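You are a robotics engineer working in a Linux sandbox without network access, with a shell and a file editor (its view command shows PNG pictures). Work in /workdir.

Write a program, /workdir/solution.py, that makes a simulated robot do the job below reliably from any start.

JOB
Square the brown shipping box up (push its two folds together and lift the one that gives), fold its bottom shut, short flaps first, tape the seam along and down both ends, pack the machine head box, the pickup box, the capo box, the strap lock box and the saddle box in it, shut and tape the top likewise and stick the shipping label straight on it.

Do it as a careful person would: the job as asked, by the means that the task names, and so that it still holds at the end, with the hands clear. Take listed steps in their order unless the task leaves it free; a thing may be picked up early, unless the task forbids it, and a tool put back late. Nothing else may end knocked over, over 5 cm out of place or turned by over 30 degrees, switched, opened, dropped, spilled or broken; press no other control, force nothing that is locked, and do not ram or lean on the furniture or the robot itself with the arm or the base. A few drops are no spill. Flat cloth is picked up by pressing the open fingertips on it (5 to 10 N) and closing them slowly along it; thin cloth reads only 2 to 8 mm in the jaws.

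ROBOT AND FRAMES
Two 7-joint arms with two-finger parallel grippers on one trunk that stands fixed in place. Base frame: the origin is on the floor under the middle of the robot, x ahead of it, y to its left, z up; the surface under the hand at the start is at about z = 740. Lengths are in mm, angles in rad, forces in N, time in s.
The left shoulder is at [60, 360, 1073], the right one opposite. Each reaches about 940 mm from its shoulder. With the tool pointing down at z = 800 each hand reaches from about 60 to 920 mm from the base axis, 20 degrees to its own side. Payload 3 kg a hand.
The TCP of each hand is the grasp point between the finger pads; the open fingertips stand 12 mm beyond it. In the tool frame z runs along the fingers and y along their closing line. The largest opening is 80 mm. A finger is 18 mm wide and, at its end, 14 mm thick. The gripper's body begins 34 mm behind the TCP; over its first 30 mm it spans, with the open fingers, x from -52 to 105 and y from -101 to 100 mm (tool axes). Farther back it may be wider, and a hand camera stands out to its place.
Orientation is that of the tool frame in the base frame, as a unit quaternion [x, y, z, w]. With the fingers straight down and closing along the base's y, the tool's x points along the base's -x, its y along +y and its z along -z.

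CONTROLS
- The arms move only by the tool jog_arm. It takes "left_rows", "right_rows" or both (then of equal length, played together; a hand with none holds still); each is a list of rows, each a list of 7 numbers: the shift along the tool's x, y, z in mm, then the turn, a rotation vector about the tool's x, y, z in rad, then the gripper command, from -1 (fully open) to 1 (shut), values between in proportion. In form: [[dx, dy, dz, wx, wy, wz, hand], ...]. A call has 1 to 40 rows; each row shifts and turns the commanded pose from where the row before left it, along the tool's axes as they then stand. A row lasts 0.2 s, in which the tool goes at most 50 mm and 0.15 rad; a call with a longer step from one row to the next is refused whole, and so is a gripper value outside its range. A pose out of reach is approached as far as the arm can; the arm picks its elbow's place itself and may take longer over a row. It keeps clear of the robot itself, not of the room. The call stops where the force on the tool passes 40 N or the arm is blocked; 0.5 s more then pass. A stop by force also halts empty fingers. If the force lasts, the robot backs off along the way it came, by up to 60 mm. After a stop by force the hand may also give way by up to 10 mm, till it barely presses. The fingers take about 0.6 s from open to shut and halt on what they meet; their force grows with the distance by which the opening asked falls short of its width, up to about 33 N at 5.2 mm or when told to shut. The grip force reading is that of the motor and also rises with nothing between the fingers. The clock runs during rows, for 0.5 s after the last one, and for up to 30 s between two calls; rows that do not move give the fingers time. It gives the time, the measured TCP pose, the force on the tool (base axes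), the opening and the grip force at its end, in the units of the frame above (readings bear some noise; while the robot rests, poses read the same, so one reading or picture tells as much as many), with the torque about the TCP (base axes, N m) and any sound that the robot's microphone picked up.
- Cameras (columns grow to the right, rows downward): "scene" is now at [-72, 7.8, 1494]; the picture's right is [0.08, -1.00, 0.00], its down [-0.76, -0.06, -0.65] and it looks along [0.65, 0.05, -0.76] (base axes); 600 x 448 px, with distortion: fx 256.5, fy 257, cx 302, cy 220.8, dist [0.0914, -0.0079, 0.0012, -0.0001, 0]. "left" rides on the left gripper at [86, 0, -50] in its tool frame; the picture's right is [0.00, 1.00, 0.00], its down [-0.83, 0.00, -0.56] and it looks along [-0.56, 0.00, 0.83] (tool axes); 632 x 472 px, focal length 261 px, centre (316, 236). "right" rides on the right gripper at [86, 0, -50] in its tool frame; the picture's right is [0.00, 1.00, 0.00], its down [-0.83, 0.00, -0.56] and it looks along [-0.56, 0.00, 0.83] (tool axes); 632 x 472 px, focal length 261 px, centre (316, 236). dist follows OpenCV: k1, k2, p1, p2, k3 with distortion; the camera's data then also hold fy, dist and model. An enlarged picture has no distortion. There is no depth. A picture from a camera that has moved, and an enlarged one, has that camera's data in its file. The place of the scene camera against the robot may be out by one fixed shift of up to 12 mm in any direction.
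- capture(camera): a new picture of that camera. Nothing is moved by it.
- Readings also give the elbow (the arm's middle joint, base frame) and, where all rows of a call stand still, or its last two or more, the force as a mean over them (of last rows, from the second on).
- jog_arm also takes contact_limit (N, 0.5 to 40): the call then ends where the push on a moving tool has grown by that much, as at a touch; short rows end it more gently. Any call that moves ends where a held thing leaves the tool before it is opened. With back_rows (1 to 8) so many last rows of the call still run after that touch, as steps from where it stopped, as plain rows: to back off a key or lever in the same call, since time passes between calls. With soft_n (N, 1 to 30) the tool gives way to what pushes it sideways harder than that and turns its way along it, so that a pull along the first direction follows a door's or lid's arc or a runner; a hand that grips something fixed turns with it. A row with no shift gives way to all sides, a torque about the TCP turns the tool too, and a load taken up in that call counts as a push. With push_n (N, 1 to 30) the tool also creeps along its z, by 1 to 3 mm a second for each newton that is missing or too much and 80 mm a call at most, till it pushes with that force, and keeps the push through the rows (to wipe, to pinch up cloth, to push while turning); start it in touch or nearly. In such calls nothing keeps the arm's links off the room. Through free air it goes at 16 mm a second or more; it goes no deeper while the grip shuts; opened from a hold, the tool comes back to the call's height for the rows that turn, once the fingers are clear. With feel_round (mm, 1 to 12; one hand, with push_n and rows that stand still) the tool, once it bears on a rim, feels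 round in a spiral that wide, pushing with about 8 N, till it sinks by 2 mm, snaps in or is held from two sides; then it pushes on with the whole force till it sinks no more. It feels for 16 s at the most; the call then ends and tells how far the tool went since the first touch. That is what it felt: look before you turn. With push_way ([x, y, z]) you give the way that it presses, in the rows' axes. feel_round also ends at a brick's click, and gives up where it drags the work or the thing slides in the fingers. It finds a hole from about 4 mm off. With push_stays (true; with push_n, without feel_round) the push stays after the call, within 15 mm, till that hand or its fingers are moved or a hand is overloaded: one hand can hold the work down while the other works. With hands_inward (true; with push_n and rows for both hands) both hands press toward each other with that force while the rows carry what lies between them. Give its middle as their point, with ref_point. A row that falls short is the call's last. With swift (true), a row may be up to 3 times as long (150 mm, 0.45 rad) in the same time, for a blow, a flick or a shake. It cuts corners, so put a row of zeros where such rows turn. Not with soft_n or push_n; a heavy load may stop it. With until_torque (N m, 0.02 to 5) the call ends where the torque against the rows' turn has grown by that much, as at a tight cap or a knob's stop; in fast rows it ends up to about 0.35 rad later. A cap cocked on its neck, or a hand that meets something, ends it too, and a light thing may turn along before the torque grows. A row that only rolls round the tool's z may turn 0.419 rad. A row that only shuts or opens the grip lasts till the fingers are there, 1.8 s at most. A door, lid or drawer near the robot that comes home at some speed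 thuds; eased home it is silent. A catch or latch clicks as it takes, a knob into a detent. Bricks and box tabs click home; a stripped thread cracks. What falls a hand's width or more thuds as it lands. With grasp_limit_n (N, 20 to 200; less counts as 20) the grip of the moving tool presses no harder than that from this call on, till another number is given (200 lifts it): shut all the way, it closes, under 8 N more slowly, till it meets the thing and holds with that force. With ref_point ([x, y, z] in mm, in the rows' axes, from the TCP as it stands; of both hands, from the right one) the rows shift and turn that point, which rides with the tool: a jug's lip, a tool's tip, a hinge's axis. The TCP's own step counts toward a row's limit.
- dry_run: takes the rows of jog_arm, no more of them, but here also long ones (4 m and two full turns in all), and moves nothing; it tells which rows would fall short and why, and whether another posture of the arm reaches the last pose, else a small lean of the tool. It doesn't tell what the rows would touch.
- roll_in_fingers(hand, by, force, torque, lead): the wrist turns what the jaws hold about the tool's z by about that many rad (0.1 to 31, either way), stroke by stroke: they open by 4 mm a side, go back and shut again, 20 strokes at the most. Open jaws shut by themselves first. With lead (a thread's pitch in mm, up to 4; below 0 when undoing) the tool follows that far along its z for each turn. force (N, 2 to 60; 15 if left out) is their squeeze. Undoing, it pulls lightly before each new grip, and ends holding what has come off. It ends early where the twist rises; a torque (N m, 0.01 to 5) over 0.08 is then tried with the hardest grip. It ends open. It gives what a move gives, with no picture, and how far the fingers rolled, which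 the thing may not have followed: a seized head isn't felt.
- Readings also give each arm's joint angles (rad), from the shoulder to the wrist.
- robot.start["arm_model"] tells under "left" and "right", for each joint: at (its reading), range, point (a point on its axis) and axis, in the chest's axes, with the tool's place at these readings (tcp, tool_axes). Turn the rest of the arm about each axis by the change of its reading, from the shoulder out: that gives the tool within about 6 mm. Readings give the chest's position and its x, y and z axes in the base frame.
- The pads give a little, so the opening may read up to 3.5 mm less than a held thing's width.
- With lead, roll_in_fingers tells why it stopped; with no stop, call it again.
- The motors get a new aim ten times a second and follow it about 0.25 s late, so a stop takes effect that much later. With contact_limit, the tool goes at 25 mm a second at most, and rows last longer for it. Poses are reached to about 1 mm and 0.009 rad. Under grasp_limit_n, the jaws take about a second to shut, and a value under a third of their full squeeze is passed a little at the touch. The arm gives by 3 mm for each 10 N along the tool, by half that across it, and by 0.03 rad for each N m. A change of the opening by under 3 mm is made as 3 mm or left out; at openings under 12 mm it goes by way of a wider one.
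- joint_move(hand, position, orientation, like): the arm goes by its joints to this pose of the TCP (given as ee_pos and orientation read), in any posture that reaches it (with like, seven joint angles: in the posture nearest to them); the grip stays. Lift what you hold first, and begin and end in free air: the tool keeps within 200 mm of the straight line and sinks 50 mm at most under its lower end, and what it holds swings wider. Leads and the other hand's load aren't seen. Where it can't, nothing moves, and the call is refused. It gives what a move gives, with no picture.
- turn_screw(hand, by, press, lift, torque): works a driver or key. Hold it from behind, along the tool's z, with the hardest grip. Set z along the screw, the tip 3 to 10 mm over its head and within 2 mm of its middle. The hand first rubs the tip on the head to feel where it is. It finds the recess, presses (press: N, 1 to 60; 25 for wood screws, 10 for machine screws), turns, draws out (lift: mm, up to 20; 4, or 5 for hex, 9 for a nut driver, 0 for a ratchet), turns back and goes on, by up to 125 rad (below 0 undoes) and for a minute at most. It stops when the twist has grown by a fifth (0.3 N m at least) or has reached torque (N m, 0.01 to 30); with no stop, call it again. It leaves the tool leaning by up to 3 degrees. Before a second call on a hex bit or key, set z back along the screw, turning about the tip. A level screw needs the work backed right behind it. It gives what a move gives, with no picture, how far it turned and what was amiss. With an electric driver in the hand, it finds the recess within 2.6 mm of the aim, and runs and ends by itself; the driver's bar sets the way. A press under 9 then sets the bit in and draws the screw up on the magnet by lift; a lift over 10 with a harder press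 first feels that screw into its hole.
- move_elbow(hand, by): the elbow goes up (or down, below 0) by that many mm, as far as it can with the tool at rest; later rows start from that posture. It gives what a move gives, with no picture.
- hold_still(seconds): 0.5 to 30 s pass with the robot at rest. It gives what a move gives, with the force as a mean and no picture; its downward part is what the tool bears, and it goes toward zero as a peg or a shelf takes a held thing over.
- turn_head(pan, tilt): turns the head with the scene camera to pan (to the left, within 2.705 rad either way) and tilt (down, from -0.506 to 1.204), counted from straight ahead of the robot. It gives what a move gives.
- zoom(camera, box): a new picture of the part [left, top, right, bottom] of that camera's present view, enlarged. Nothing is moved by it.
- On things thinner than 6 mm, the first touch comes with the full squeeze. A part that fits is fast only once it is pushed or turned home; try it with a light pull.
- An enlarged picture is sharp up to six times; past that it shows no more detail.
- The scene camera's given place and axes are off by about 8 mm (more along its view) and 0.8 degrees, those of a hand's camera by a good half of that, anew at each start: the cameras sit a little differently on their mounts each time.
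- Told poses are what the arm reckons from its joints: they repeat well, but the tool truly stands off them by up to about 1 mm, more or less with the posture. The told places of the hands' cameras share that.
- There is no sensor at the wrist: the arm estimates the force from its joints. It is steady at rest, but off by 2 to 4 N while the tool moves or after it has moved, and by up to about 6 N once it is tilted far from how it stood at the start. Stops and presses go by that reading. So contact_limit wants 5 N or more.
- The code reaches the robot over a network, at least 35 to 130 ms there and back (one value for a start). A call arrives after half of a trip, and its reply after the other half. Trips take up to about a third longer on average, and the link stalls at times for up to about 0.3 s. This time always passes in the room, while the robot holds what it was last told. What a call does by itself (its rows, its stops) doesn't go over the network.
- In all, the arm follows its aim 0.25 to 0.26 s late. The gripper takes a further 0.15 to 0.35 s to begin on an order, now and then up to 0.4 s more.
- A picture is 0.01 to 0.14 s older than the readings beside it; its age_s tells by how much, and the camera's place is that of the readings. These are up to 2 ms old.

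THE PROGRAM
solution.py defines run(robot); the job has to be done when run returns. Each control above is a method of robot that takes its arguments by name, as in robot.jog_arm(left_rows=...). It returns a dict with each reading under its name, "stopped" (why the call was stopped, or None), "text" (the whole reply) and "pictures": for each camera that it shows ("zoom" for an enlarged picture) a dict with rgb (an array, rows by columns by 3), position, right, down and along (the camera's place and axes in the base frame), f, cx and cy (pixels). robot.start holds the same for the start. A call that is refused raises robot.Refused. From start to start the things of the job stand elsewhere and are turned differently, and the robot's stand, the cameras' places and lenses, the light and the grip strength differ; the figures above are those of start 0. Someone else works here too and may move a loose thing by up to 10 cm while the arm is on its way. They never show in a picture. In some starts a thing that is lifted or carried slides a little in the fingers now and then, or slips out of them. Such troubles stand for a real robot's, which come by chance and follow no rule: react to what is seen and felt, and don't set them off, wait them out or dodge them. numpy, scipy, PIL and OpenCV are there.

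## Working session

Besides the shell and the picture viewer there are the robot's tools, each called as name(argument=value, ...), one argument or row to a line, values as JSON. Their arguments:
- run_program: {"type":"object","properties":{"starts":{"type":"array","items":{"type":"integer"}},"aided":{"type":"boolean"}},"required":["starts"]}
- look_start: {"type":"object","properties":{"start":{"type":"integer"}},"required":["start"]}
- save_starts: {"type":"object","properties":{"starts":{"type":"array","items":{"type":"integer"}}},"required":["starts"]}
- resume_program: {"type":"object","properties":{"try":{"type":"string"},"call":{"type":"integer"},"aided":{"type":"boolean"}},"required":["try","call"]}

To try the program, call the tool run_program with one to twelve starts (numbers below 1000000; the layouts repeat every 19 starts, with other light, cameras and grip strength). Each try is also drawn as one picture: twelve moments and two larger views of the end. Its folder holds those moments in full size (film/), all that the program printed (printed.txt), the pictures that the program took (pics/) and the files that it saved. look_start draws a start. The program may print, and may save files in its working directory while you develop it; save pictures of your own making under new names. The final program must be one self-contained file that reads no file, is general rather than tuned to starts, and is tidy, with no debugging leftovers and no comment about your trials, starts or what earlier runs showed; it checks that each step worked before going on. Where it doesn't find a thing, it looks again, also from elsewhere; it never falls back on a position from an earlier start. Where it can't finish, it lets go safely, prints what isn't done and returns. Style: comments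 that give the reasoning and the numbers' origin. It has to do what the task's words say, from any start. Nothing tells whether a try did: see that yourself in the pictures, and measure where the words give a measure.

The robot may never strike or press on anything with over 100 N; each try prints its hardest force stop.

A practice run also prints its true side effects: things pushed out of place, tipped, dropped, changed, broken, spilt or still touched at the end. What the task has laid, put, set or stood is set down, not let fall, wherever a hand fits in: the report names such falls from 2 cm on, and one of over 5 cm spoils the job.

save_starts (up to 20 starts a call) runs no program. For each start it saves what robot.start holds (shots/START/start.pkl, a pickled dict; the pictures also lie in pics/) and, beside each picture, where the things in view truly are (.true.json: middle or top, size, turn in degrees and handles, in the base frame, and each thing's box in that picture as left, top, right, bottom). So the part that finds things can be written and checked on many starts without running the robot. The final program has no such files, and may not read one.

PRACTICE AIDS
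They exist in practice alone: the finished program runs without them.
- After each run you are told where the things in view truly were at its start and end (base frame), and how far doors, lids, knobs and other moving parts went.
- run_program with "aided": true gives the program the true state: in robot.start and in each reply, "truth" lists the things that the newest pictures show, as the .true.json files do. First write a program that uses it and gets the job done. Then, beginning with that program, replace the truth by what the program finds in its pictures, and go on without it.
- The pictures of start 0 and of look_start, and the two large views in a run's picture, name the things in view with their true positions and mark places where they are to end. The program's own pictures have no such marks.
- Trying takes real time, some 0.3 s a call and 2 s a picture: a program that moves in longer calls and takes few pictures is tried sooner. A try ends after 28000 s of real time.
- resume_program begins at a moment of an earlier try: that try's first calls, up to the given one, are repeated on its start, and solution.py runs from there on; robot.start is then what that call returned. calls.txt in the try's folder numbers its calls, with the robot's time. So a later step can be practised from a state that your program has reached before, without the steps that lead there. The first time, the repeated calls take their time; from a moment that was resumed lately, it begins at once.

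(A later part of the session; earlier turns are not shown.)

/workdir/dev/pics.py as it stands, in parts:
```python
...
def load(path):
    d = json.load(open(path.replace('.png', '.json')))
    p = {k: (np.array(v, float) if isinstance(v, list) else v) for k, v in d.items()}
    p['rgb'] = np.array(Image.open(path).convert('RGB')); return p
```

```bash
cd /workdir && cat dev/truth.py dev/world.py dev/fake.py; cat /tmp/fake_all.txt | tail -120; pgrep -af fake
```

```text
# ---- development: aided harness
import copy, sys
FROM = None      # (run folder, step) to resume from
UNTIL = 99
SAVE = True
TRUTH = {}
def tline():
    out = []
    for n, t in TRUTH.items():
        if n == 'brown shipping box': out.append('BOX %s y%s t%s' % (t['centre'], t['yaw'], t['tilt']))
        elif n.startswith('brown shipping box ') and 'now' in t and 'back wall' not in n and abs(t['now']) > 1.5: out.append(''.join(w[0] for w in n.split()[3:]) + ':%g' % t['now'])
    return ' '.join(sorted(out))
class Spy:
    def __init__(s, robot, n=0): s.robot = robot; s.start = robot.start; s.Refused = robot.Refused; s.n = n; s.last = robot.start
    def __getattr__(s, name):
        f = getattr(s.robot, name)
        def call(**kw):
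            try: r = f(**kw)
            except s.Refused as e:
                s.n += 1; print('   REFUSED', name, str(e)[:200]); raise
            s.n += 1
            for t in r.get('truth', []): TRUTH[t['name']] = t
            if 'left_joint angles' in r:
                s.last = r
                extra = [l for l in r['text'].split('\n') if not (l.split(':')[0] in r and l.startswith(('left', 'right', 'clock', 'chest', 'head', 'stops so far')))]
                if extra: print('   NOTE #%d' % s.n, name, [e[:200] for e in extra])
                if name == 'joint_move':
                    d = np.abs(np.array(r[kw['hand'] + '_joint angles']) - kw['like']).max()
                    if d > 0.1: print('   posture off by %.2f' % d)
            return r
        return call
def plain(x):
    if isinstance(x, Solid): return {'__solid': dict(x.__dict__)}
    if isinstance(x, dict): return {k: plain(v) for k, v in x.items()}
    if isinstance(x, (list, tuple)): return type(x)(plain(v) for v in x)
    return x
def rich(x):
    if isinstance(x, dict) and '__solid' in x: d = x['__solid']; return Solid(d['pose'][0], d['half'], d['colour'], d['pose'][1], d['round'])
    if isinstance(x, dict): return {k: rich(v) for k, v in x.items()}
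    if isinstance(x, (list, tuple)): return type(x)(rich(v) for v in x)
    return x
def true_carton(pose, shear, lying):
    """(pose, shear) of the carton by the truth, in the frame nearest to the expected one"""
    t = TRUTH.get('brown shipping box'); w = TRUTH.get('brown shipping box left wall', {}).get('now'); b = TRUTH.get('brown shipping box back wall', {}).get('now')
    if w is None and b is not None: w = 180 - b
    if t is None: return None
    if lying: return compose(spot([*t['centre'][:2], TABLE], t['yaw']), spot((-115, 0, 0))), w or shear
    h = heading(pose[1][:, 0]); yaw = h + wrap(t['yaw'] - h, 180); R = rot(Z, yaw)
    s = shear if w is None else min((w, 180 - w), key=lambda a: abs(a - shear) + (0 if a == w else 0.01))
    if w is not None and abs(w - 90) < 15: s = w if (t['centre'][2] > 830) else 180 - w
    c = np.array([*t['centre'][:2], TABLE]); d = R @ (HALF_SHORT * rot(Z, s) @ X + BOARD / 2 * Y)
    return (min((c + d, c - d), key=lambda p: np.linalg.norm(p - pose[0])), R), s
COUNT = [0]
def record(sight, kind, name, pics, **more):
    g = sight.rig; COUNT[0] += 1
    if not SAVE: return
    pics = {c: dict(p, rgb=cv2.imencode('.png', np.ascontiguousarray(p['rgb']))[1].tobytes()) for c, p in pics.items() if p is not None}
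    pickle.dump(plain(dict(kind=kind, name=name, pics=pics, things=dict(sight.things), truth=dict(TRUTH), reply={k: v for k, v in g.reply.items() if k not in ('pictures', 'truth', 'arm_model')}, call=g.robot.n, load={h: g.planner.arms[h].load for h in HANDS}, **more)), open('look_%04d.pkl' % g.robot.n, 'wb'))
def aided_look(s, name, shape=None, value=None, **kw):
    pose, solids = s.things[name]; solids = shape(value) if shape else solids; TRUTH.clear()
    pics = {c: s.picture(c, corners(pose, solids)) for c in ('scene', 'left', 'right')}
    if name == CARTON:
        lying = corners(pose, solids)[:, 2].max() < TABLE + 100 and s.job.shear < 60
        got = true_carton(pose, value or s.job.shear, lying); new = got and got[0]
        if got and shape: value = got[1]; solids = shape(value)
    else: new = true_pose(name, TRUTH)
    record(s, 'look', name, pics, true=new, solids=solids, value=value)
    if new is None: print('   look', name, 'NOT IN TRUTH'); return value
    if name in GOODS: new = min((new, compose(new, spot((0, 0, 0), 180))), key=lambda p: apart(p, pose)[1])
    print('   look #%d %s moved %s %.1f' % (s.rig.robot.n, name, local(pose, new[0])[:2], wrap(heading(new[1][:, 0]) - heading(pose[1][:, 0]))), tline() if name == CARTON else '')
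    s.things[name] = (new, solids); return value
def aided_held(s, name, hand, solids, grip):
    TRUTH.clear(); pose = compose(s.rig.pose(hand), inverse(grip))
    pics = {c: s.picture(c, corners(pose, solids)) for c in ('scene', 'left', 'right')}
    record(s, 'held', name, pics, hand=hand, grip=grip, solids=solids)
    t = TRUTH.get('red tape gun' if name == TAPE_GUN else name)
    if t: print('   held', name, 'centre off', local(pose, t['centre']) - ([-141.5, 50.5, 0] if name == TAPE_GUN else solids[0].pose[0]), [local(pose, h) for h in t.get('handles', [])])
    return grip
def aided_survey(s):
    fill_room(s.rig.room, LAYOUT)
    for h in HANDS: s.rig.park(h)
    record(s, 'survey', None, {'scene': s.rig.robot.capture(camera='scene')['pictures']['scene']})
def aid():
    Sight.look, Sight.held, Sight.survey = aided_look, aided_held, aided_survey
def which_layout(start):
    return min(range(19), key=lambda n: np.linalg.norm(np.array(pickle.load(open('/workdir/shots/%d/start.pkl' % n, 'rb'))['right_ee_pos']) - start['right_ee_pos']))
_move = Rig.move; TRACE = [True]; PEEK = [False]
def peek(g, tag=''):
    TRUTH.clear(); g.robot.capture(camera='scene'); print('      peek #%d' % g.robot.n, tag, tline())
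def traced(g, paths, *a, **k):
    try: return _move(g, paths, *a, **k)
    finally:
        if TRACE[0]:
            fr = sys._getframe(1); tag = fr.f_code.co_name
            while fr.f_code.co_name in ('grip', 'take', 'press', 'go', 'feel', 'ready', '<genexpr>'): fr = fr.f_back
            r = g.reply; src = SOURCE[fr.f_lineno - 1].strip().replace('rig.', '')[:34]
            print('  %4.0f #%d %-34s' % (r['clock'], g.robot.n, src), ' | '.join('%s F%s d%s w%.1f' % (h[0], g.force(h), g.pose(h)[0] - g.aim[h][0], g.opening(h)) for h in HANDS if h in paths or np.linalg.norm(g.force(h)) > 5))
            if PEEK[0] and tag not in ('press', 'grip'): peek(g)
Rig.move = traced
_select = Rig.select
def told(g, plans, *a, **k):
    r = _select(g, plans, *a, **k)
    if sys._getframe(1).f_code.co_name == 'ready': print('   plan', r[1], '%.1f' % r[0])
    return r
Rig.select = told
SOURCE = open('solution.py').read().split('\n') if os.path.exists('solution.py') else []
def state(job):
    g = job.rig
    return plain(dict(n=g.robot.n, things=dict(job.things), wall=g.room.wall, front=g.room.front, aim=g.aim, jaws=g.jaws, load={h: g.planner.arms[h].load for h in HANDS}, layout=LAYOUT,
                      job={k: v for k, v in job.__dict__.items() if k not in ('rig', 'sight', 'things')}, sight={k: v for k, v in job.sight.__dict__.items() if k not in ('rig', 'things', 'job')},
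                      start={k: v for k, v in g.robot.start.items() if k != 'truth'}, reply={k: v for k, v in g.reply.items() if k not in ('pictures', 'truth')}))
def make(robot):
    global LAYOUT
    spy = Spy(robot); first = 0
    if FROM:
        st = rich(pickle.load(open(glob.glob('/workdir/runs/%03d_*/**/step_%02d.pkl' % FROM, recursive=True)[0], 'rb'))); first = FROM[1]; LAYOUT = st['layout']
        spy.start = st['start']; spy.n = st['n']
    else: LAYOUT = which_layout(robot.start)
    job = Job(spy); job.sight.job = job; g = job.rig
    if FROM:
        job.things.update(st['things']); g.room.wall, g.room.front, g.aim, g.jaws, g.reply = st['wall'], st['front'], st['aim'], st['jaws'], st['reply']
        for h in HANDS: g.planner.arms[h].load = st['load'][h]; g.planner.arms[h].opening = g.opening(h)
        job.__dict__.update(st['job']); job.sight.__dict__.update(st['sight'])
        print('resumed at clock', robot.start.get('clock'), 'saved', g.reply['clock'])
    return job, first
def before(job, i): pass
def run(robot):
    job, first = make(robot); t0 = time.time()
    for i, (what, step, *arguments) in enumerate(job.steps()):
        if i < first: continue
        pickle.dump(state(job), open('step_%02d.pkl' % i, 'wb'))
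        if i > UNTIL: break
        print('== step %d at call %d, clock %.0f, real %.0f: %s' % (i, job.rig.robot.n, job.rig.reply['clock'], time.time() - t0, what)); before(job, i)
        try: step(*arguments)
        except (Failed, robot.Refused) as e: print('FAILED', e); break
    peek(job.rig, 'end')
# ---- development: rough truth of each layout
import json, glob, pickle, os, time
np.set_printoptions(precision=1, suppress=True, linewidth=170)
WALLS = {2: 620., 16: 590., 1: 560., 5: 555.}
GUNS = {1: (455, -235, -2), 16: (692, -232, -15.6)}
LEAF = {0: (870, 100, -90), 1: (773, 213, -107), 2: (870, 210, -90), 3: (890, 140, -90), 4: (870, 140, -90), 5: (890, 230, -90), 6: (900, 140, -90), 7: (870, 110, -90), 8: (790, 100, -90), 9: (770, 170, -85), 10: (870, 160, -90), 11: (780, 90, -97), 12: (782, 99, -75), 13: (930, 340, -90), 14: (885, 120, -90), 15: (860, 155, -90), 16: (1030, 200, -80), 17: (820, 190, -90), 18: (990, 130, -90)}
def layout_things(n):
    out = {}
    for f in sorted(glob.glob('/workdir/shots/%d/pics/*.true.json' % n)):
        for t in json.load(open(f))['things']: out.setdefault(t['name'], t)
    return out
def true_pose(name, T):
    if name in GOODS and name in T: return spot([*T[name]['centre'][:2], TABLE], T[name]['yaw'])
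    if name == TAPE_GUN and 'red tape gun' in T: t = T['red tape gun']; return compose(spot(t['centre'], t['yaw']), spot((141.5, -50.5, 0)))
    if name == SHIPPING_LABEL and 'shipping label' in T: t = T['shipping label']; return spot(t['centre'], t['yaw'] + 90)
def fill_room(room, n):
    T = layout_things(n); room.wall = (np.array([0, WALLS.get(n, 545.), 0]), -Y)
    if n in GUNS: T['red tape gun'] = {'centre': [*GUNS[n][:2], 769.], 'yaw': GUNS[n][2]}
    for name in GOODS: room.things[name] = (true_pose(name, T), goods_solids(name))
    room.things[TAPE_GUN] = (true_pose(TAPE_GUN, T), GUN); room.things[SHIPPING_LABEL] = (true_pose(SHIPPING_LABEL, T), LABEL)
    t = T['brown shipping box']; room.things[CARTON] = (compose(spot([*t['centre'][:2], TABLE], t['yaw']), spot((-115, 0, 0))), lying_carton(2.))
    room.things[LEAFLET] = (spot([*LEAF[n][:2], TABLE], LEAF[n][2]), LEAFLET_BOARD)
    room.front = (np.array([place(room.things[CARTON][0], [201, 0, 0])[0] - 150, 0, 0]), X)
def why(rig, phases, touch=(), stay=(), jaws=None, log=print, shared=None):
    P = rig.planner; paths = chain(phases); now = {h: q if h in stay or h in paths else PARKED[h] for h, q in rig.joints().items()}
    for h in HANDS: P.arms[h].opening = (jaws or {}).get(h, rig.opening(h))
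    ends = np.cumsum([len(next(iter(p.values()))) for p in phases]); ph = lambda leg: int(np.searchsorted(ends, leg))
    dense, legs = densify({h: [p[0]] + list(p) for h, p in paths.items()}, 30, 0.12); best = {}
    for h in paths:
        arm = P.arms[h]; Q = now[h][None] if h in stay else arm.postures(dense[h][0], now[h], P.rng)
        if not len(Q): log('     %s first pose unreachable %s' % (h, dense[h][0][0])); continue
        T, res = arm.follow(Q, dense[h]); cl = np.array([P.clearance(h, t, touch).min() for t in T])
        i = int(np.argmax(np.minimum(res, cl / ARM_GAP - 1))); t = T[i]; c, r, link = arm.balls(t); k = int(np.argmin(P.clearance(h, t, touch)))
        bonus = 15. * (link >= 7); parts = {}
        def note(n, gp, ok): gp = np.where(ok, gp + bonus, 999); parts[n] = (gp.min(), link[gp.argmin()])
        note('bench', c[k, :, 2] - TABLE - r, (link >= 2) & (link < 8)); note('wall', (c[k] - rig.room.wall[0]) @ rig.room.wall[1] - r, link >= 2)
        for n, (pose, solids) in rig.room.things.items(): note(n, np.min([s.gaps(local(pose, c[k])) for s in solids], axis=0) - r, (link >= 2) & ((link < 5) | (n not in touch)))
        n = min(parts, key=parts.get); m = np.minimum(t - arm.low, arm.high - t); j = np.unravel_index(m.argmin(), m.shape)
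        log('     %s res %.1f (j%d %.2f ph%d) clear %.0f ph%d [%s %.0f link%d] q0 %s' % (h[0], res[i], j[1] + 1, m.min(), ph(legs[j[0]]), cl[i], ph(legs[k]), n, *parts[n], np.round(t[0], 1)))
        joins = next(k for k, p in enumerate(phases) if h in p); t = t.copy(); t[[ph(l) < joins for l in legs]] = now[h]; best[h] = t
    m = ball_gap(*[x for h in HANDS for x in P.shape(h, best.get(h, np.tile(now[h], (len(legs), 1))), True)]); m[[ph(l) >= (shared or 99) for l in legs]] = 999; k = int(m.argmin())
    B = [P.arms[h].balls(best.get(h, np.tile(now[h], (len(legs), 1)))[k:k + 1]) for h in HANDS]; D = np.linalg.norm(B[0][0][0][:, None] - B[1][0][0], axis=2) - B[0][1][:, None] - B[1][1]; a, b = np.unravel_index(D.argmin(), D.shape)
    log('     mutual %.0f ph%d links %d %d at %s' % (m.min(), ph(legs[k]), B[0][2][a], B[1][2][b], B[0][0][0][a].round()))
    if os.environ.get('DRAW'): draw(rig, {h: best.get(h, np.tile(now[h], (len(legs), 1)))[k] for h in HANDS})
def draw(rig, q, out='/tmp/m.png'):
    S = 0.5; tiles = []
    for a, b, o in ((-Y, -X, (640, 1000)), (X, -Z, (150, 1600))):
        im = np.full((560, 620, 3), 255, np.uint8); px = lambda p: (int((p @ a + o[0]) * S), int((p @ b + o[1]) * S))
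        for name, (pose, solids) in rig.room.things.items():
            for s in solids:
                pts = place(compose(pose, s.pose), np.array([[i, j, k] for i in (-1, 1) for j in (-1, 1) for k in (-1, 1)]) * s.half); cv2.polylines(im, [cv2.convexHull(np.array([px(p) for p in pts]))], True, (120, 120, 120))
        for h, col in (('left', (200, 0, 0)), ('right', (0, 0, 200))):
            c, r, link = rig.planner.arms[h].balls(q[h][None])
            for p, rr in zip(c[0], r): cv2.circle(im, px(p), int(rr * S), col)
        tiles.append(im)
    cv2.imwrite(out, np.hstack(tiles))
"""offline kinematic check: python3 dev/fake.py layouts [first_step last_step] [-v]"""
import sys, glob, os
os.environ['OMP_NUM_THREADS'] = os.environ['OPENBLAS_NUM_THREADS'] = '1'
for f in sorted(glob.glob('/workdir/src/*.py')) + ['/workdir/dev/world.py']: exec(compile(open(f).read(), f, 'exec'))
class Fake:
    class Refused(Exception): pass
    def __init__(s, n):
        s.start = pickle.load(open('/workdir/shots/%d/start.pkl' % n, 'rb')); s.n = n; s.clock = 0
        s.arms = {h: Arm(s.start['arm_model'][h], np.array(s.start['chest position'])) for h in HANDS}
        s.q = {h: np.array(s.start[h + '_joint angles']) for h in HANDS}; s.w = {h: 80. for h in HANDS}; s.inhand = {h: 0 for h in HANDS}
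        s.aim = {h: s.arms[h].pose(s.q[h]) for h in HANDS}; s.start = dict(s.start, **s.reply())
    def reply(s):
        r = {'stopped': None, 'clock': s.clock, 'text': ''}
        for h in HANDS:
            p, R = s.arms[h].pose(s.q[h]); r.update({h + '_ee_pos': p, h + '_orientation': Rotation.from_matrix(R).as_quat(), h + '_contact_force': np.zeros(3), h + '_grip_width': s.w[h], h + '_joint angles': s.q[h]})
        return r
    def jog_arm(s, **kw):
        t = 0
        for h in HANDS:
            poses = []
            for row in kw.get(h + '_rows', []):
                s.aim[h] = compose(s.aim[h], (np.array(row[:3]), Rotation.from_rotvec(row[3:6]).as_matrix())); poses.append(s.aim[h]); s.w[h] = max((1 - row[6]) * 40, s.inhand[h])
                if s.w[h] > s.inhand[h]: s.inhand[h] = 0
            if poses: s.q[h] = s.arms[h].follow(s.q[h][None], poses)[0][0, -1]; t = max(t, sum(max(0.2, np.linalg.norm(r[:3]) / 25 * ('contact_limit' in kw)) for r in kw[h + '_rows']))
        s.clock += t + 0.6; return s.reply()
    def joint_move(s, hand, position, orientation, like):
        s.clock += 1 + 1.5 * np.abs(s.q[hand] - like).max(); s.aim[hand] = (np.array(position), Rotation.from_quat(orientation).as_matrix())
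        s.q[hand] = s.arms[hand].follow(np.array(like)[None], [s.aim[hand]])[0][0, -1]; return s.reply()
    def hold_still(s, seconds): s.clock += seconds; return s.reply()
def _take(g, widths, squeeze=200):
    g.robot.inhand.update(widths); g.grip({h: 0 for h in widths}); return True
def _press(g, hand, way, force, most):
    gone = most - 10; g.move({hand: [shifted(g.aim[hand], gone * way)]}); g.robot.clock += 5; return gone
Rig.take, Rig.press = _take, _press
def _look(s, name, shape=None, value=None, **kw):
    if shape: s.things[name] = (s.things[name][0], shape(value))
    return value
Sight.survey = lambda s: (fill_room(s.rig.room, s.rig.robot.n), [s.rig.park(h) for h in HANDS]); Sight.look = _look; Sight.held = lambda s, name, hand, solids, grip: grip
LOG = []; _choose = Planner.choose; _select = Rig.select; VERB = '-v' in sys.argv
def choose(P, *a, **k): r = _choose(P, *a, **k); P.spares.append(r[0]); return r
def select(g, plans, jaws, touch=(), stay=()):
    g.planner.spares = []; sp, key, tracks = _select(g, plans, jaws, touch=touch, stay=stay)
    if QUIET: return sp, key, tracks
    if tracks is None: LOG.append('NONE')
    elif sp < 0.2 or len(g.planner.spares) > 1: LOG.append('%.1f%s' % (sp, ('#%d' % list(plans).index(key)) * (len(plans) > 1)))
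    if sp < 0 and VERB:
        for k in ([key] if tracks is not None else list(plans)[:4]): LOG.append('\n   %s' % (k,)); why(g, plans[k], touch, stay, jaws, lambda x: LOG.append('\n' + x))
        LOG.append('\n')
    return sp, key, tracks
QUIET = []; _wp = Job.work_place; _ra = Job.reserve_at
def reserve_at(j, pose, rim): r = _ra(j, pose, rim); QUIET.append(r); return r
def work_place(j, rim):
    QUIET.append(-9)
    try: p = _wp(j, rim); LOG.append('W(%d,%d,%d)n%d:%.1f' % (*p[0][:2], heading(p[1][:, 0]), len(QUIET) - 1, max(QUIET))); return p
    finally: QUIET.clear()
Job.work_place, Job.reserve_at = work_place, reserve_at
Planner.choose, Rig.select, Planner.spares = choose, select, []
if __name__ == '__main__':
    args = [a for a in sys.argv[1:] if a[0] != '-']
    for a in sys.argv[1:]:
        if a.startswith('-x'): exec(a[2:])
    for n in (range(19) if args[0] == 'all' else eval('[%s]' % args[0])):
        t0 = time.time(); robot = Fake(n); job = Job(robot); out = []
        for i, (what, method, *a) in enumerate(job.steps()):
            if len(args) > 1 and i > int(args[1]): break
            LOG.clear()
            try: method(*a)
            except Failed as e: out.append('[%d %s FAILED %s]' % (i, ' '.join(LOG), e)); break
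            if LOG: out.append('[%d %s]' % (i, ' '.join(LOG)))
        print('L%d' % n, ' '.join(out), 'clock %.0f cpu %.0f' % (robot.clock, time.time() - t0), flush=True)
L0 [1 NONE 
   (0,) 
     l res 2.1 (j4 0.41 ph0) clear 34 ph2 [capo box 34 link7] q0 [-0.5  0.1  0.7  2.6  0.1  0.4 -1.4] 
     r res 2.0 (j3 0.36 ph3) clear 7 ph2 [tape gun 7 link7] q0 [-1.8 -0.5  2.2  2.3  0.3  0.7 -1.5] 
     mutual 56 ph3 links 4 4 at [ 367.  282. 1084.] 
   (-25,) 
     l res 1.6 (j4 0.34 ph0) clear 35 ph2 [capo box 35 link7] q0 [-0.5  0.   0.7  2.7  0.2  0.4 -1.4] 
     r res 2.8 (j4 0.68 ph0) clear 7 ph2 [tape gun 7 link7] q0 [ 1.5  0.4 -1.   2.4  0.3  0.6 -1.5] 
     mutual 54 ph3 links 4 4 at [ 348.  278. 1085.] 
   (25,) 
     l res 2.2 (j4 0.51 ph0) clear 35 ph2 [capo box 35 link7] q0 [ 0.8  0.2 -0.6  2.5  0.4  0.5 -1.6] 
     r res 2.2 (j3 0.39 ph3) clear 4 ph2 [tape gun 4 link8] q0 [-1.8 -0.5  2.2  2.2  0.4  0.7 -1.5] 
     mutual -46 ph3 links 4 4 at [ 432.  185. 1089.] 
 FAILED no posture of the arms serves for the move] clock 5 cpu 4
L1 [3 W(475,85,-37)n40:0.2] [5 0.1] [6 0.2#2] [7 W(515,45,-46)n1:0.3] [8 0.3#4] [9 0.4#14 1.5#2] [10 0.9#32 -0.2#0 
   (1, 0) 
     l res 2.8 (j4 0.81 ph1) clear 13 ph2 [carton -2 link4] q0 [ 0.7  0.1 -0.1  2.2  0.   0.8 -1.7] 
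     mutual 315 ph1 links 4 1 at [ 382.   22. 1074.] 
] [14 0.1 0.1] clock 735 cpu 272
L2 [2 1.3#2] [3 W(455,85,-40)n40:-0.0] [5 0.1#0 0.1#0] [6 -0.1#2 
   (10.600000000000001,) 
     l res 0.7 (j2 0.20 ph1) clear 20 ph4 [bench 20 link7] q0 [ 1.1  1.5 -1.6  2.   1.8  2.6 -2.8] 
     r res -0.0 (j5 0.12 ph2) clear 18 ph7 [tape gun 18 link6] q0 [ 0.3 -0.1  0.4  2.7  2.7  0.7 -2.9] 
     mutual 73 ph2 links 2 4 at [ 238.   84. 1029.] 
] [7 W(515,85,-46)n3:0.2] [8 0.3#4] [9 0.8#25 -0.0#3 
   (-1, 6) 
     l res 2.2 (j7 0.39 ph2) clear 15 ph2 [carton -0 link4] q0 [-0.3  0.1  0.8  2.2 -0.1  0.7  1.3] 
     mutual 405 ph1 links 4 1 at [ 419.  100. 1158.] 
] [10 1.5#1 -0.2#0 
   (1, 0) 
     l res 2.8 (j4 0.72 ph1) clear 13 ph2 [carton -2 link4] q0 [ 0.6  0.1  0.   2.3 -0.   0.8 -1.8] 
     mutual 342 ph1 links 4 1 at [ 383.   58. 1074.] 
] [14 0.2#1] [15 0.1#0] clock 714 cpu 279
L3 [3 W(535,25,-47)n2:0.3] [5 0.6#1] [6 0.3#1] [7 W(535,45,-47)n1:0.5] [8 0.3#4] [9 -0.1#3 
   (-1, 6) 
     l res 1.8 (j7 0.33 ph2) clear 14 ph2 [carton -1 link4] q0 [-0.3  0.3  0.9  2.1 -0.3  0.8  1.5] 
     mutual 402 ph6 links 4 1 at [ 445.   78. 1135.] 
] [10 0.4#8 -0.1#1 
   (-1, 0) 
     l res 1.3 (j7 0.28 ph2) clear 12 ph2 [carton -3 link4] q0 [-0.4  0.4  1.   2.1 -0.4  0.9  1.5] 
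     mutual 408 ph1 links 4 1 at [ 446.   87. 1130.] 
] [12 0.4#42 0.6#1 1.1#2] clock 703 cpu 39
L4 [3 W(535,65,-42)n5:0.3] [5 0.4#1] [7 W(535,65,-47)n1:0.5] [8 0.3#4] [9 1.2#1 -0.1#3 
   (-1, 6) 
     l res 2.0 (j7 0.36 ph2) clear 15 ph2 [carton -0 link4] q0 [-0.4  0.2  0.9  2.1 -0.2  0.8  1.4] 
     mutual 412 ph1 links 4 1 at [ 440.   93. 1157.] 
] [10 0.5#4 -0.3#1 
   (-1, 0) 
     l res 1.4 (j7 0.28 ph2) clear 13 ph2 [carton -2 link4] q0 [-0.5  0.3  1.1  2.1 -0.4  0.9  1.5] 
     mutual 421 ph1 links 4 1 at [ 444.  100. 1158.] 
] [12 1.5#1] clock 683 cpu 46
L5 [3 W(515,45,-46)n1:0.2] [5 NONE 
   () 
     r res 1.7 (j4 0.57 ph3) clear 0 ph2 [carton 0 link7] q0 [-0.3  0.2  0.5  2.4 -1.2  0.2 -1.7] 
     mutual 418 ph3 links 7 5 at [ 291.  257. 1235.] 
 FAILED no posture of the arms serves for the move] clock 129 cpu 9
L6 [3 W(535,65,-42)n5:0.3] [6 0.3#2] [7 W(535,65,-47)n1:0.5] [8 0.4#4] [9 -0.1#3 
   (-1, 6) 
     l res 2.2 (j7 0.38 ph2) clear 15 ph2 [carton 0 link4] q0 [-0.3  0.2  0.9  2.1 -0.2  0.8  1.4] 
     mutual 411 ph1 links 4 1 at [ 440.   91. 1157.] 
] [10 -0.1#1 
   (-1, 0) 
     l res 1.3 (j7 0.27 ph2) clear 12 ph2 [carton -3 link4] q0 [-0.6  0.4  1.1  2.1 -0.4  0.9  1.5] 
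     mutual 422 ph3 links 4 1 at [ 445.  101. 1159.] 
] [12 0.1#80 0.6#43] clock 714 cpu 70
L7 [3 W(535,65,-42)n5:0.2] [5 0.5#1] [7 W(535,65,-47)n1:0.5] [8 0.3#4] [9 -0.1#3 
   (-1, 6) 
     l res 1.8 (j7 0.34 ph2) clear 14 ph2 [carton -1 link4] q0 [-0.4  0.3  1.   2.1 -0.3  0.8  1.4] 
     mutual 414 ph1 links 4 1 at [ 440.   95. 1157.] 
] [10 -0.2#0 
   (1, 0) 
     l res 2.8 (j4 0.82 ph1) clear 13 ph2 [carton -2 link4] q0 [ 0.5  0.1  0.1  2.2 -0.   0.9 -1.8] 
     mutual 342 ph1 links 4 1 at [ 402.   42. 1074.] 
] [12 NONE 
   ('left', 1, 0, 0) 
     left first pose unreachable [788. -21. 875.] 
     mutual 361 ph0 links 4 1 at [ 402.   48. 1188.] 
   ('left', -1, 0, 0) 
     left first pose unreachable [788. -21. 875.] 
     mutual 361 ph0 links 4 1 at [ 402.   48. 1188.] 
   ('right', 1, 0, 0) 
     r res -2.8 (j4 0.15 ph0) clear 5 ph2 [carton 5 link4] q0 [ 0.4  1.4  0.5  0.3 -0.5  1.5 -2.4] 
     mutual 377 ph0 links 7 2 at [ 291.  257. 1234.] 
   ('right', -1, 0, 0) 
     r res -2.7 (j4 0.15 ph0) clear 6 ph2 [carton 6 link4] q0 [ 0.4  1.4  0.5  0.3 -0.5  1.5  0.7] 
     mutual 377 ph0 links 7 2 at [ 291.  257. 1234.] 
 FAILED no posture of the arms serves for the move] clock 436 cpu 52
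L8 [3 W(475,85,-42)n40:0.1] [5 0.1 -0.0#1 
   (-40, 40) 
     l res 1.4 (j4 0.29 ph5) clear 38 ph4 [carton 104 link4] q0 [-0.4 -0.8  1.   2.7  1.3  0.7 -1.1] 
     r res 1.7 (j2 0.33 ph1) clear 160 ph10 [bench 160 link7] q0 [-1.   1.4  1.4  2.  -1.3  0.1  0.4] 
     mutual -28 ph9 links 1 5 at [  93.  298. 1073.] 
 0.1#0] [6 0.1#2] [7 W(515,45,-46)n1:0.5] [8 0.3#4] [9 0.2#24 0.5#1 -0.1#3 
   (-1, 6) 
     l res 1.8 (j7 0.33 ph2) clear 14 ph2 [carton -1 link4] q0 [-0.2  0.2  0.8  2.2 -0.1  0.8  1.4] 
     mutual 383 ph1 links 4 1 at [ 419.   77. 1130.] 
] [10 -0.1#1 
   (-1, 0) 
     l res 1.6 (j7 0.31 ph2) clear 13 ph2 [carton -2 link4] q0 [-0.2  0.2  0.8  2.1 -0.2  0.9  1.5] 
     mutual 386 ph1 links 4 1 at [ 423.   76. 1130.] 
] [11 0.7#1] clock 700 cpu 276
L9 [1 0.4#2] [3 W(455,25,-45)n2:0.2] [5 NONE 
   () 
     r res -0.0 (j4 0.12 ph3) clear 53 ph2 [bench 53 link7] q0 [-1.9  0.7  1.7  2.9 -1.8  0.4 -2. ] 
     mutual 480 ph3 links 7 6 at [ 291.  257. 1235.] 
 FAILED no posture of the arms serves for the move] clock 129 cpu 18
L10 [3 W(535,65,-42)n2:0.3] [7 W(535,85,-47)n32:0.1] [8 0.4#4] [9 -0.0#2 
   (1, 6) 
     l res 2.3 (j4 0.76 ph1) clear 13 ph2 [carton -2 link4] q0 [ 0.2  0.1  0.4  2.2 -0.   0.7 -1.8] 
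     mutual 360 ph1 links 4 1 at [ 398.   67. 1104.] 
] [10 0.8#1 -0.2#0 
   (1, 0) 
     l res 2.8 (j4 0.78 ph1) clear 12 ph2 [carton -3 link4] q0 [ 0.6  0.1  0.   2.2 -0.   0.8 -1.8] 
     mutual 353 ph1 links 4 1 at [ 402.   56. 1074.] 
] [12 0.5#78] [14 0.2#1] clock 727 cpu 161
L11 [1 0.5#2] [3 W(475,65,-42)n7:0.3] [5 NONE 
   () 
     r res -0.7 (j5 0.04 ph2) clear -6 ph2 [label -6 link7] q0 [-2.1 -0.2  2.6  2.4  2.7 -0.2  0.8] 
     mutual 326 ph2 links 7 3 at [ 290.  257. 1263.] 
 FAILED no posture of the arms serves for the move] clock 131 cpu 59
```

```bash
cd /workdir; cat dev/layouts.py dev/study.py dev/looks.py dev/last.sh dev/ortho.py dev/pics.py
```

```text
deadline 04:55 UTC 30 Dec
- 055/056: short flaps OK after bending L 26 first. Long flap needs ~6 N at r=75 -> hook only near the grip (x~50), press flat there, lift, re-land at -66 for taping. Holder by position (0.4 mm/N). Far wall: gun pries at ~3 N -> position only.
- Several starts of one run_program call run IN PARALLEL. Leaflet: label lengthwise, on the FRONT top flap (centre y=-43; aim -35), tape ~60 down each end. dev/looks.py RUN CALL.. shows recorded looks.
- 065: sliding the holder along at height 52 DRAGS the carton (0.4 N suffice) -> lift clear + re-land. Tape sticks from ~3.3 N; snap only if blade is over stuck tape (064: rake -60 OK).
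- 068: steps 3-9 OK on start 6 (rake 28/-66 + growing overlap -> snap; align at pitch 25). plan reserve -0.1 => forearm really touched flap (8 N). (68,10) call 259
import json, glob, numpy as np, cv2
def things(n):
    out = {}
    for f in sorted(glob.glob('/workdir/shots/%d/pics/*.true.json' % n)):
        for t in json.load(open(f))['things']: out.setdefault(t['name'], t)
    return out
if __name__ == '__main__':
    S = 0.26; W, H = int(1200 * S), int(900 * S); tiles = []
    for n in range(19):
        T = things(n); im = np.full((H, W, 3), 255, np.uint8)
        px = lambda p: (int((620 - p[1]) * S), int((1080 - p[0]) * S))
        for x in range(200, 1100, 200): cv2.line(im, px((x, 620)), px((x, -580)), (225, 225, 225))
        for y in range(-400, 601, 200): cv2.line(im, px((0, y)), px((1100, y)), (225, 225, 225) if y else (170, 170, 170))
        for name, t in T.items():
            if 'size' not in t or 'yaw' not in t or 'inside' in name: continue
            c = np.array(t['centre'][:2], float); s = np.array(t['size'][:2]) / 2; a = np.radians(t['yaw']); R = np.array([[np.cos(a), -np.sin(a)], [np.sin(a), np.cos(a)]])
            if name == 'brown shipping box': c = c + R @ [86, 0]; s = np.array([201, 137])
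            col = (0, 90, 160) if name == 'brown shipping box' else (0, 0, 255) if 'gun' in name else (0, 150, 0) if name.endswith(' box') else (255, 0, 0) if 'label' in name else (90, 90, 90)
            cv2.polylines(im, [np.array([px(c + R @ (s * k)) for k in ((1, 1), (1, -1), (-1, -1), (-1, 1))])], True, col)
            if 'gun' in name: cv2.circle(im, px(c + R @ [36, 8.5]), int(54 * S), col)
        cv2.putText(im, str(n), (3, 14), 0, 0.5, (0, 0, 0)); cv2.rectangle(im, (0, 0), (W - 1, H - 1), (0, 0, 0)); tiles.append(im)
    tiles.append(tiles[0] * 0 + 255)
    cv2.imwrite('/tmp/m.png', np.vstack([np.hstack(tiles[i:i + 5]) for i in range(0, 20, 5)]))
import sys; sys.argv = [sys.argv[0]] + sys.argv[1:]
exec(open('/workdir/dev/fake.py').read().split("if __name__")[0])
from multiprocessing import Pool
def scene(x, y, h, rim=BOTTOM_RIM, upper=SHUT, wall=545.):
    robot = Fake(6)
    for hand in HANDS: robot.q[hand] = PARKED[hand].copy(); robot.aim[hand] = robot.arms[hand].pose(PARKED[hand])
    robot.start = dict(robot.start, **robot.reply()); job = Job(robot); T = job.things
    job.rig.room.wall = (np.array([0, wall, 0]), -Y); job.work = spot((x, y, TABLE), h)
    T[CARTON] = (job.work, standing_carton(rim, upper=upper)); T[TAPE_GUN] = (spot((x + 155, -262, 769), 2), GUN); T[SHIPPING_LABEL] = (spot((x + 145, -380, 815)), LABEL)
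    T['leaflet'] = (spot([x + 350, 140, TABLE], -90), LEAFLET_BOARD); job.shear = 90.
    return job
def table(fn, rows, cols):
    with Pool(2) as p: res = p.starmap(fn, [(*r, c) for r in rows for c in cols])
    print(' ' * 12, ' '.join('%14s' % (c,) for c in cols))
    for i, r in enumerate(rows): print('%-12s' % (r,), ' '.join('%14s' % x for x in res[i * len(cols):(i + 1) * len(cols)]))
def trial(job, *calls):
    out = []
    for method, *a in calls:
        SP.clear()
        try: getattr(job, method)(*a); out.append('%4.1f' % min(SP))
        except Failed as e: out.append(' X%d%s' % (len(SP), str(e)[3])); break
    return ' '.join(out)
SP = []; _sel2 = Rig.select
def sel2(g, *a, **k): r = _sel2(g, *a, **k); SP.append(max(g.planner.spares)); return r
Rig.select = sel2
"""looks.py run call [call ...]: montage of the pictures recorded at those looks"""
import sys, glob, pickle, cv2, numpy as np
rows = []
for c in sys.argv[2:]:
    d = pickle.load(open(glob.glob('/workdir/runs/%03d_*/look_%04d.pkl' % (int(sys.argv[1]), int(c)))[0], 'rb')); row = []
    for cam in ('scene', 'left', 'right'):
        t = np.zeros((472, 632, 3), np.uint8)
        if cam in d['pics']: im = cv2.imdecode(np.frombuffer(d['pics'][cam]['rgb'], np.uint8), 1)[:, :, ::-1]; t[:im.shape[0], :im.shape[1]] = im[:472, :632]
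        row.append(t)
    rows.append(np.hstack(row))
cv2.imwrite('/tmp/m.png', np.vstack(rows))
#!/bin/bash
# last.sh N cols scale [pattern]: montage of the last N pictures of the latest run
d=$(ls -d /workdir/runs/* | tail -n 1); python3 /workdir/dev/mont.py /tmp/m.png $2 $3 $(ls $d/pics/*${4}*.png | sort -V | tail -n $1)
import sys, pickle; sys.path.insert(0,'/workdir/dev')
from base import *
def ortho(pic, x0, x1, y0, y1, res, z=740.):
    xs = np.arange(x1, x0, -res); ys = np.arange(y1, y0, -res)
    X, Y = np.meshgrid(xs, ys, indexing='ij')
    P = np.stack([X.ravel(), Y.ravel(), np.full(X.size, z)], 1)
    uv = project(pic, P).astype(np.float32)
    uv[(P - pic['position']) @ pic['along'] < 10] = -10
    uv = uv.reshape(*X.shape, 2)
    return cv2.remap(pic['rgb'], uv[..., 0] - .5, uv[..., 1] - .5, cv2.INTER_LINEAR)
if __name__ == '__main__':
    ims = []
    for s in range(19):
        d = pickle.load(open(f'/workdir/shots/{s}/start.pkl', 'rb'))
        im = ortho(d['pictures']['scene'], 150, 1150, -600, 800, 4).copy()
        for x in range(200, 1150, 200): cv2.line(im, (0, (1150-x)//4), (350, (1150-x)//4), (255,255,0), 1)
        for y in range(-400, 800, 200): cv2.line(im, ((800-y)//4, 0), ((800-y)//4, 250), (255,255,0) if y else (255,0,0), 1)
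        cv2.putText(im, str(s), (3, 20), 0, .7, (255,255,255), 2); ims.append(im)
        print(s, d['left_ee_pos'], d['right_ee_pos'], d['head pan, tilt'], d['pictures']['scene']['position'], d['pictures']['scene']['f'], d['pictures']['left']['f'], d['pictures']['right']['f'], d['pictures']['left']['rgb'].shape)
    ims.append(ims[0]*0)
    Image.fromarray(np.vstack([np.hstack(ims[i*5:i*5+5]) for i in range(4)])).save('/tmp/a.png')
import json, numpy as np, cv2
from PIL import Image
def load(path):
    d = json.load(open(path.replace('.png', '.json')))
    p = {k: (np.array(v, float) if isinstance(v, list) else v) for k, v in d.items()}
    p['rgb'] = np.array(Image.open(path).convert('RGB')); return p
```

```bash
cd /workdir && pkill -f dev/fake.py; tail -n +121 /tmp/fake_all.txt | head -5; grep -h -i leaflet runs/069_start6/*.txt | head -5; ls runs/069_start6 | head -30; python3 - <<'E'
import json,glob
for n in range(19):
    seen={}
    for f in sorted(glob.glob('/workdir/shots/%d/pics/*.true.json'%n)):
        for t in json.load(open(f))['things']:
            if 'leaflet' in t['name'] or 'guitar' in t['name'] or n==6: seen[t['name']]={k:v for k,v in t.items() if k in('centre','size','yaw','tilt','top')}
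    print(n,seen if n!=6 else list(seen))
E
```

```text
calls.txt
film
film.png
look_0264.pkl
look_0275.pkl
look_0286.pkl
look_0295.pkl
look_0307.pkl
pics
printed.txt
solution.py
step_10.pkl
step_11.pkl
step_12.pkl
0 {}
1 {'shipping box leaflet': {'centre': [865.0, 185.0, 873.0], 'size': [420.0, 193.0, 265.0], 'yaw': -107.0, 'tilt': 0}}
2 {}
3 {}
4 {}
5 {}
6 ['brown shipping box', 'machine head box', 'brown shipping box inside', 'pickup box', 'capo box', 'strap lock box', 'saddle box', 'shipping label', 'brown shipping box back wall', 'red tape gun', 'brown shipping box back bottom flap', 'brown shipping box back top flap', 'brown shipping box left bottom flap', 'brown shipping box front bottom flap', 'brown shipping box left wall', 'brown shipping box front top flap']
7 {}
8 {}
9 {}
10 {}
11 {}
12 {'shipping box leaflet': {'centre': [875.0, 124.0, 873.0], 'size': [420.0, 193.0, 265.0], 'yaw': -75.0, 'tilt': 0}}
13 {}
14 {}
15 {}
16 {}
17 {}
18 {}
```

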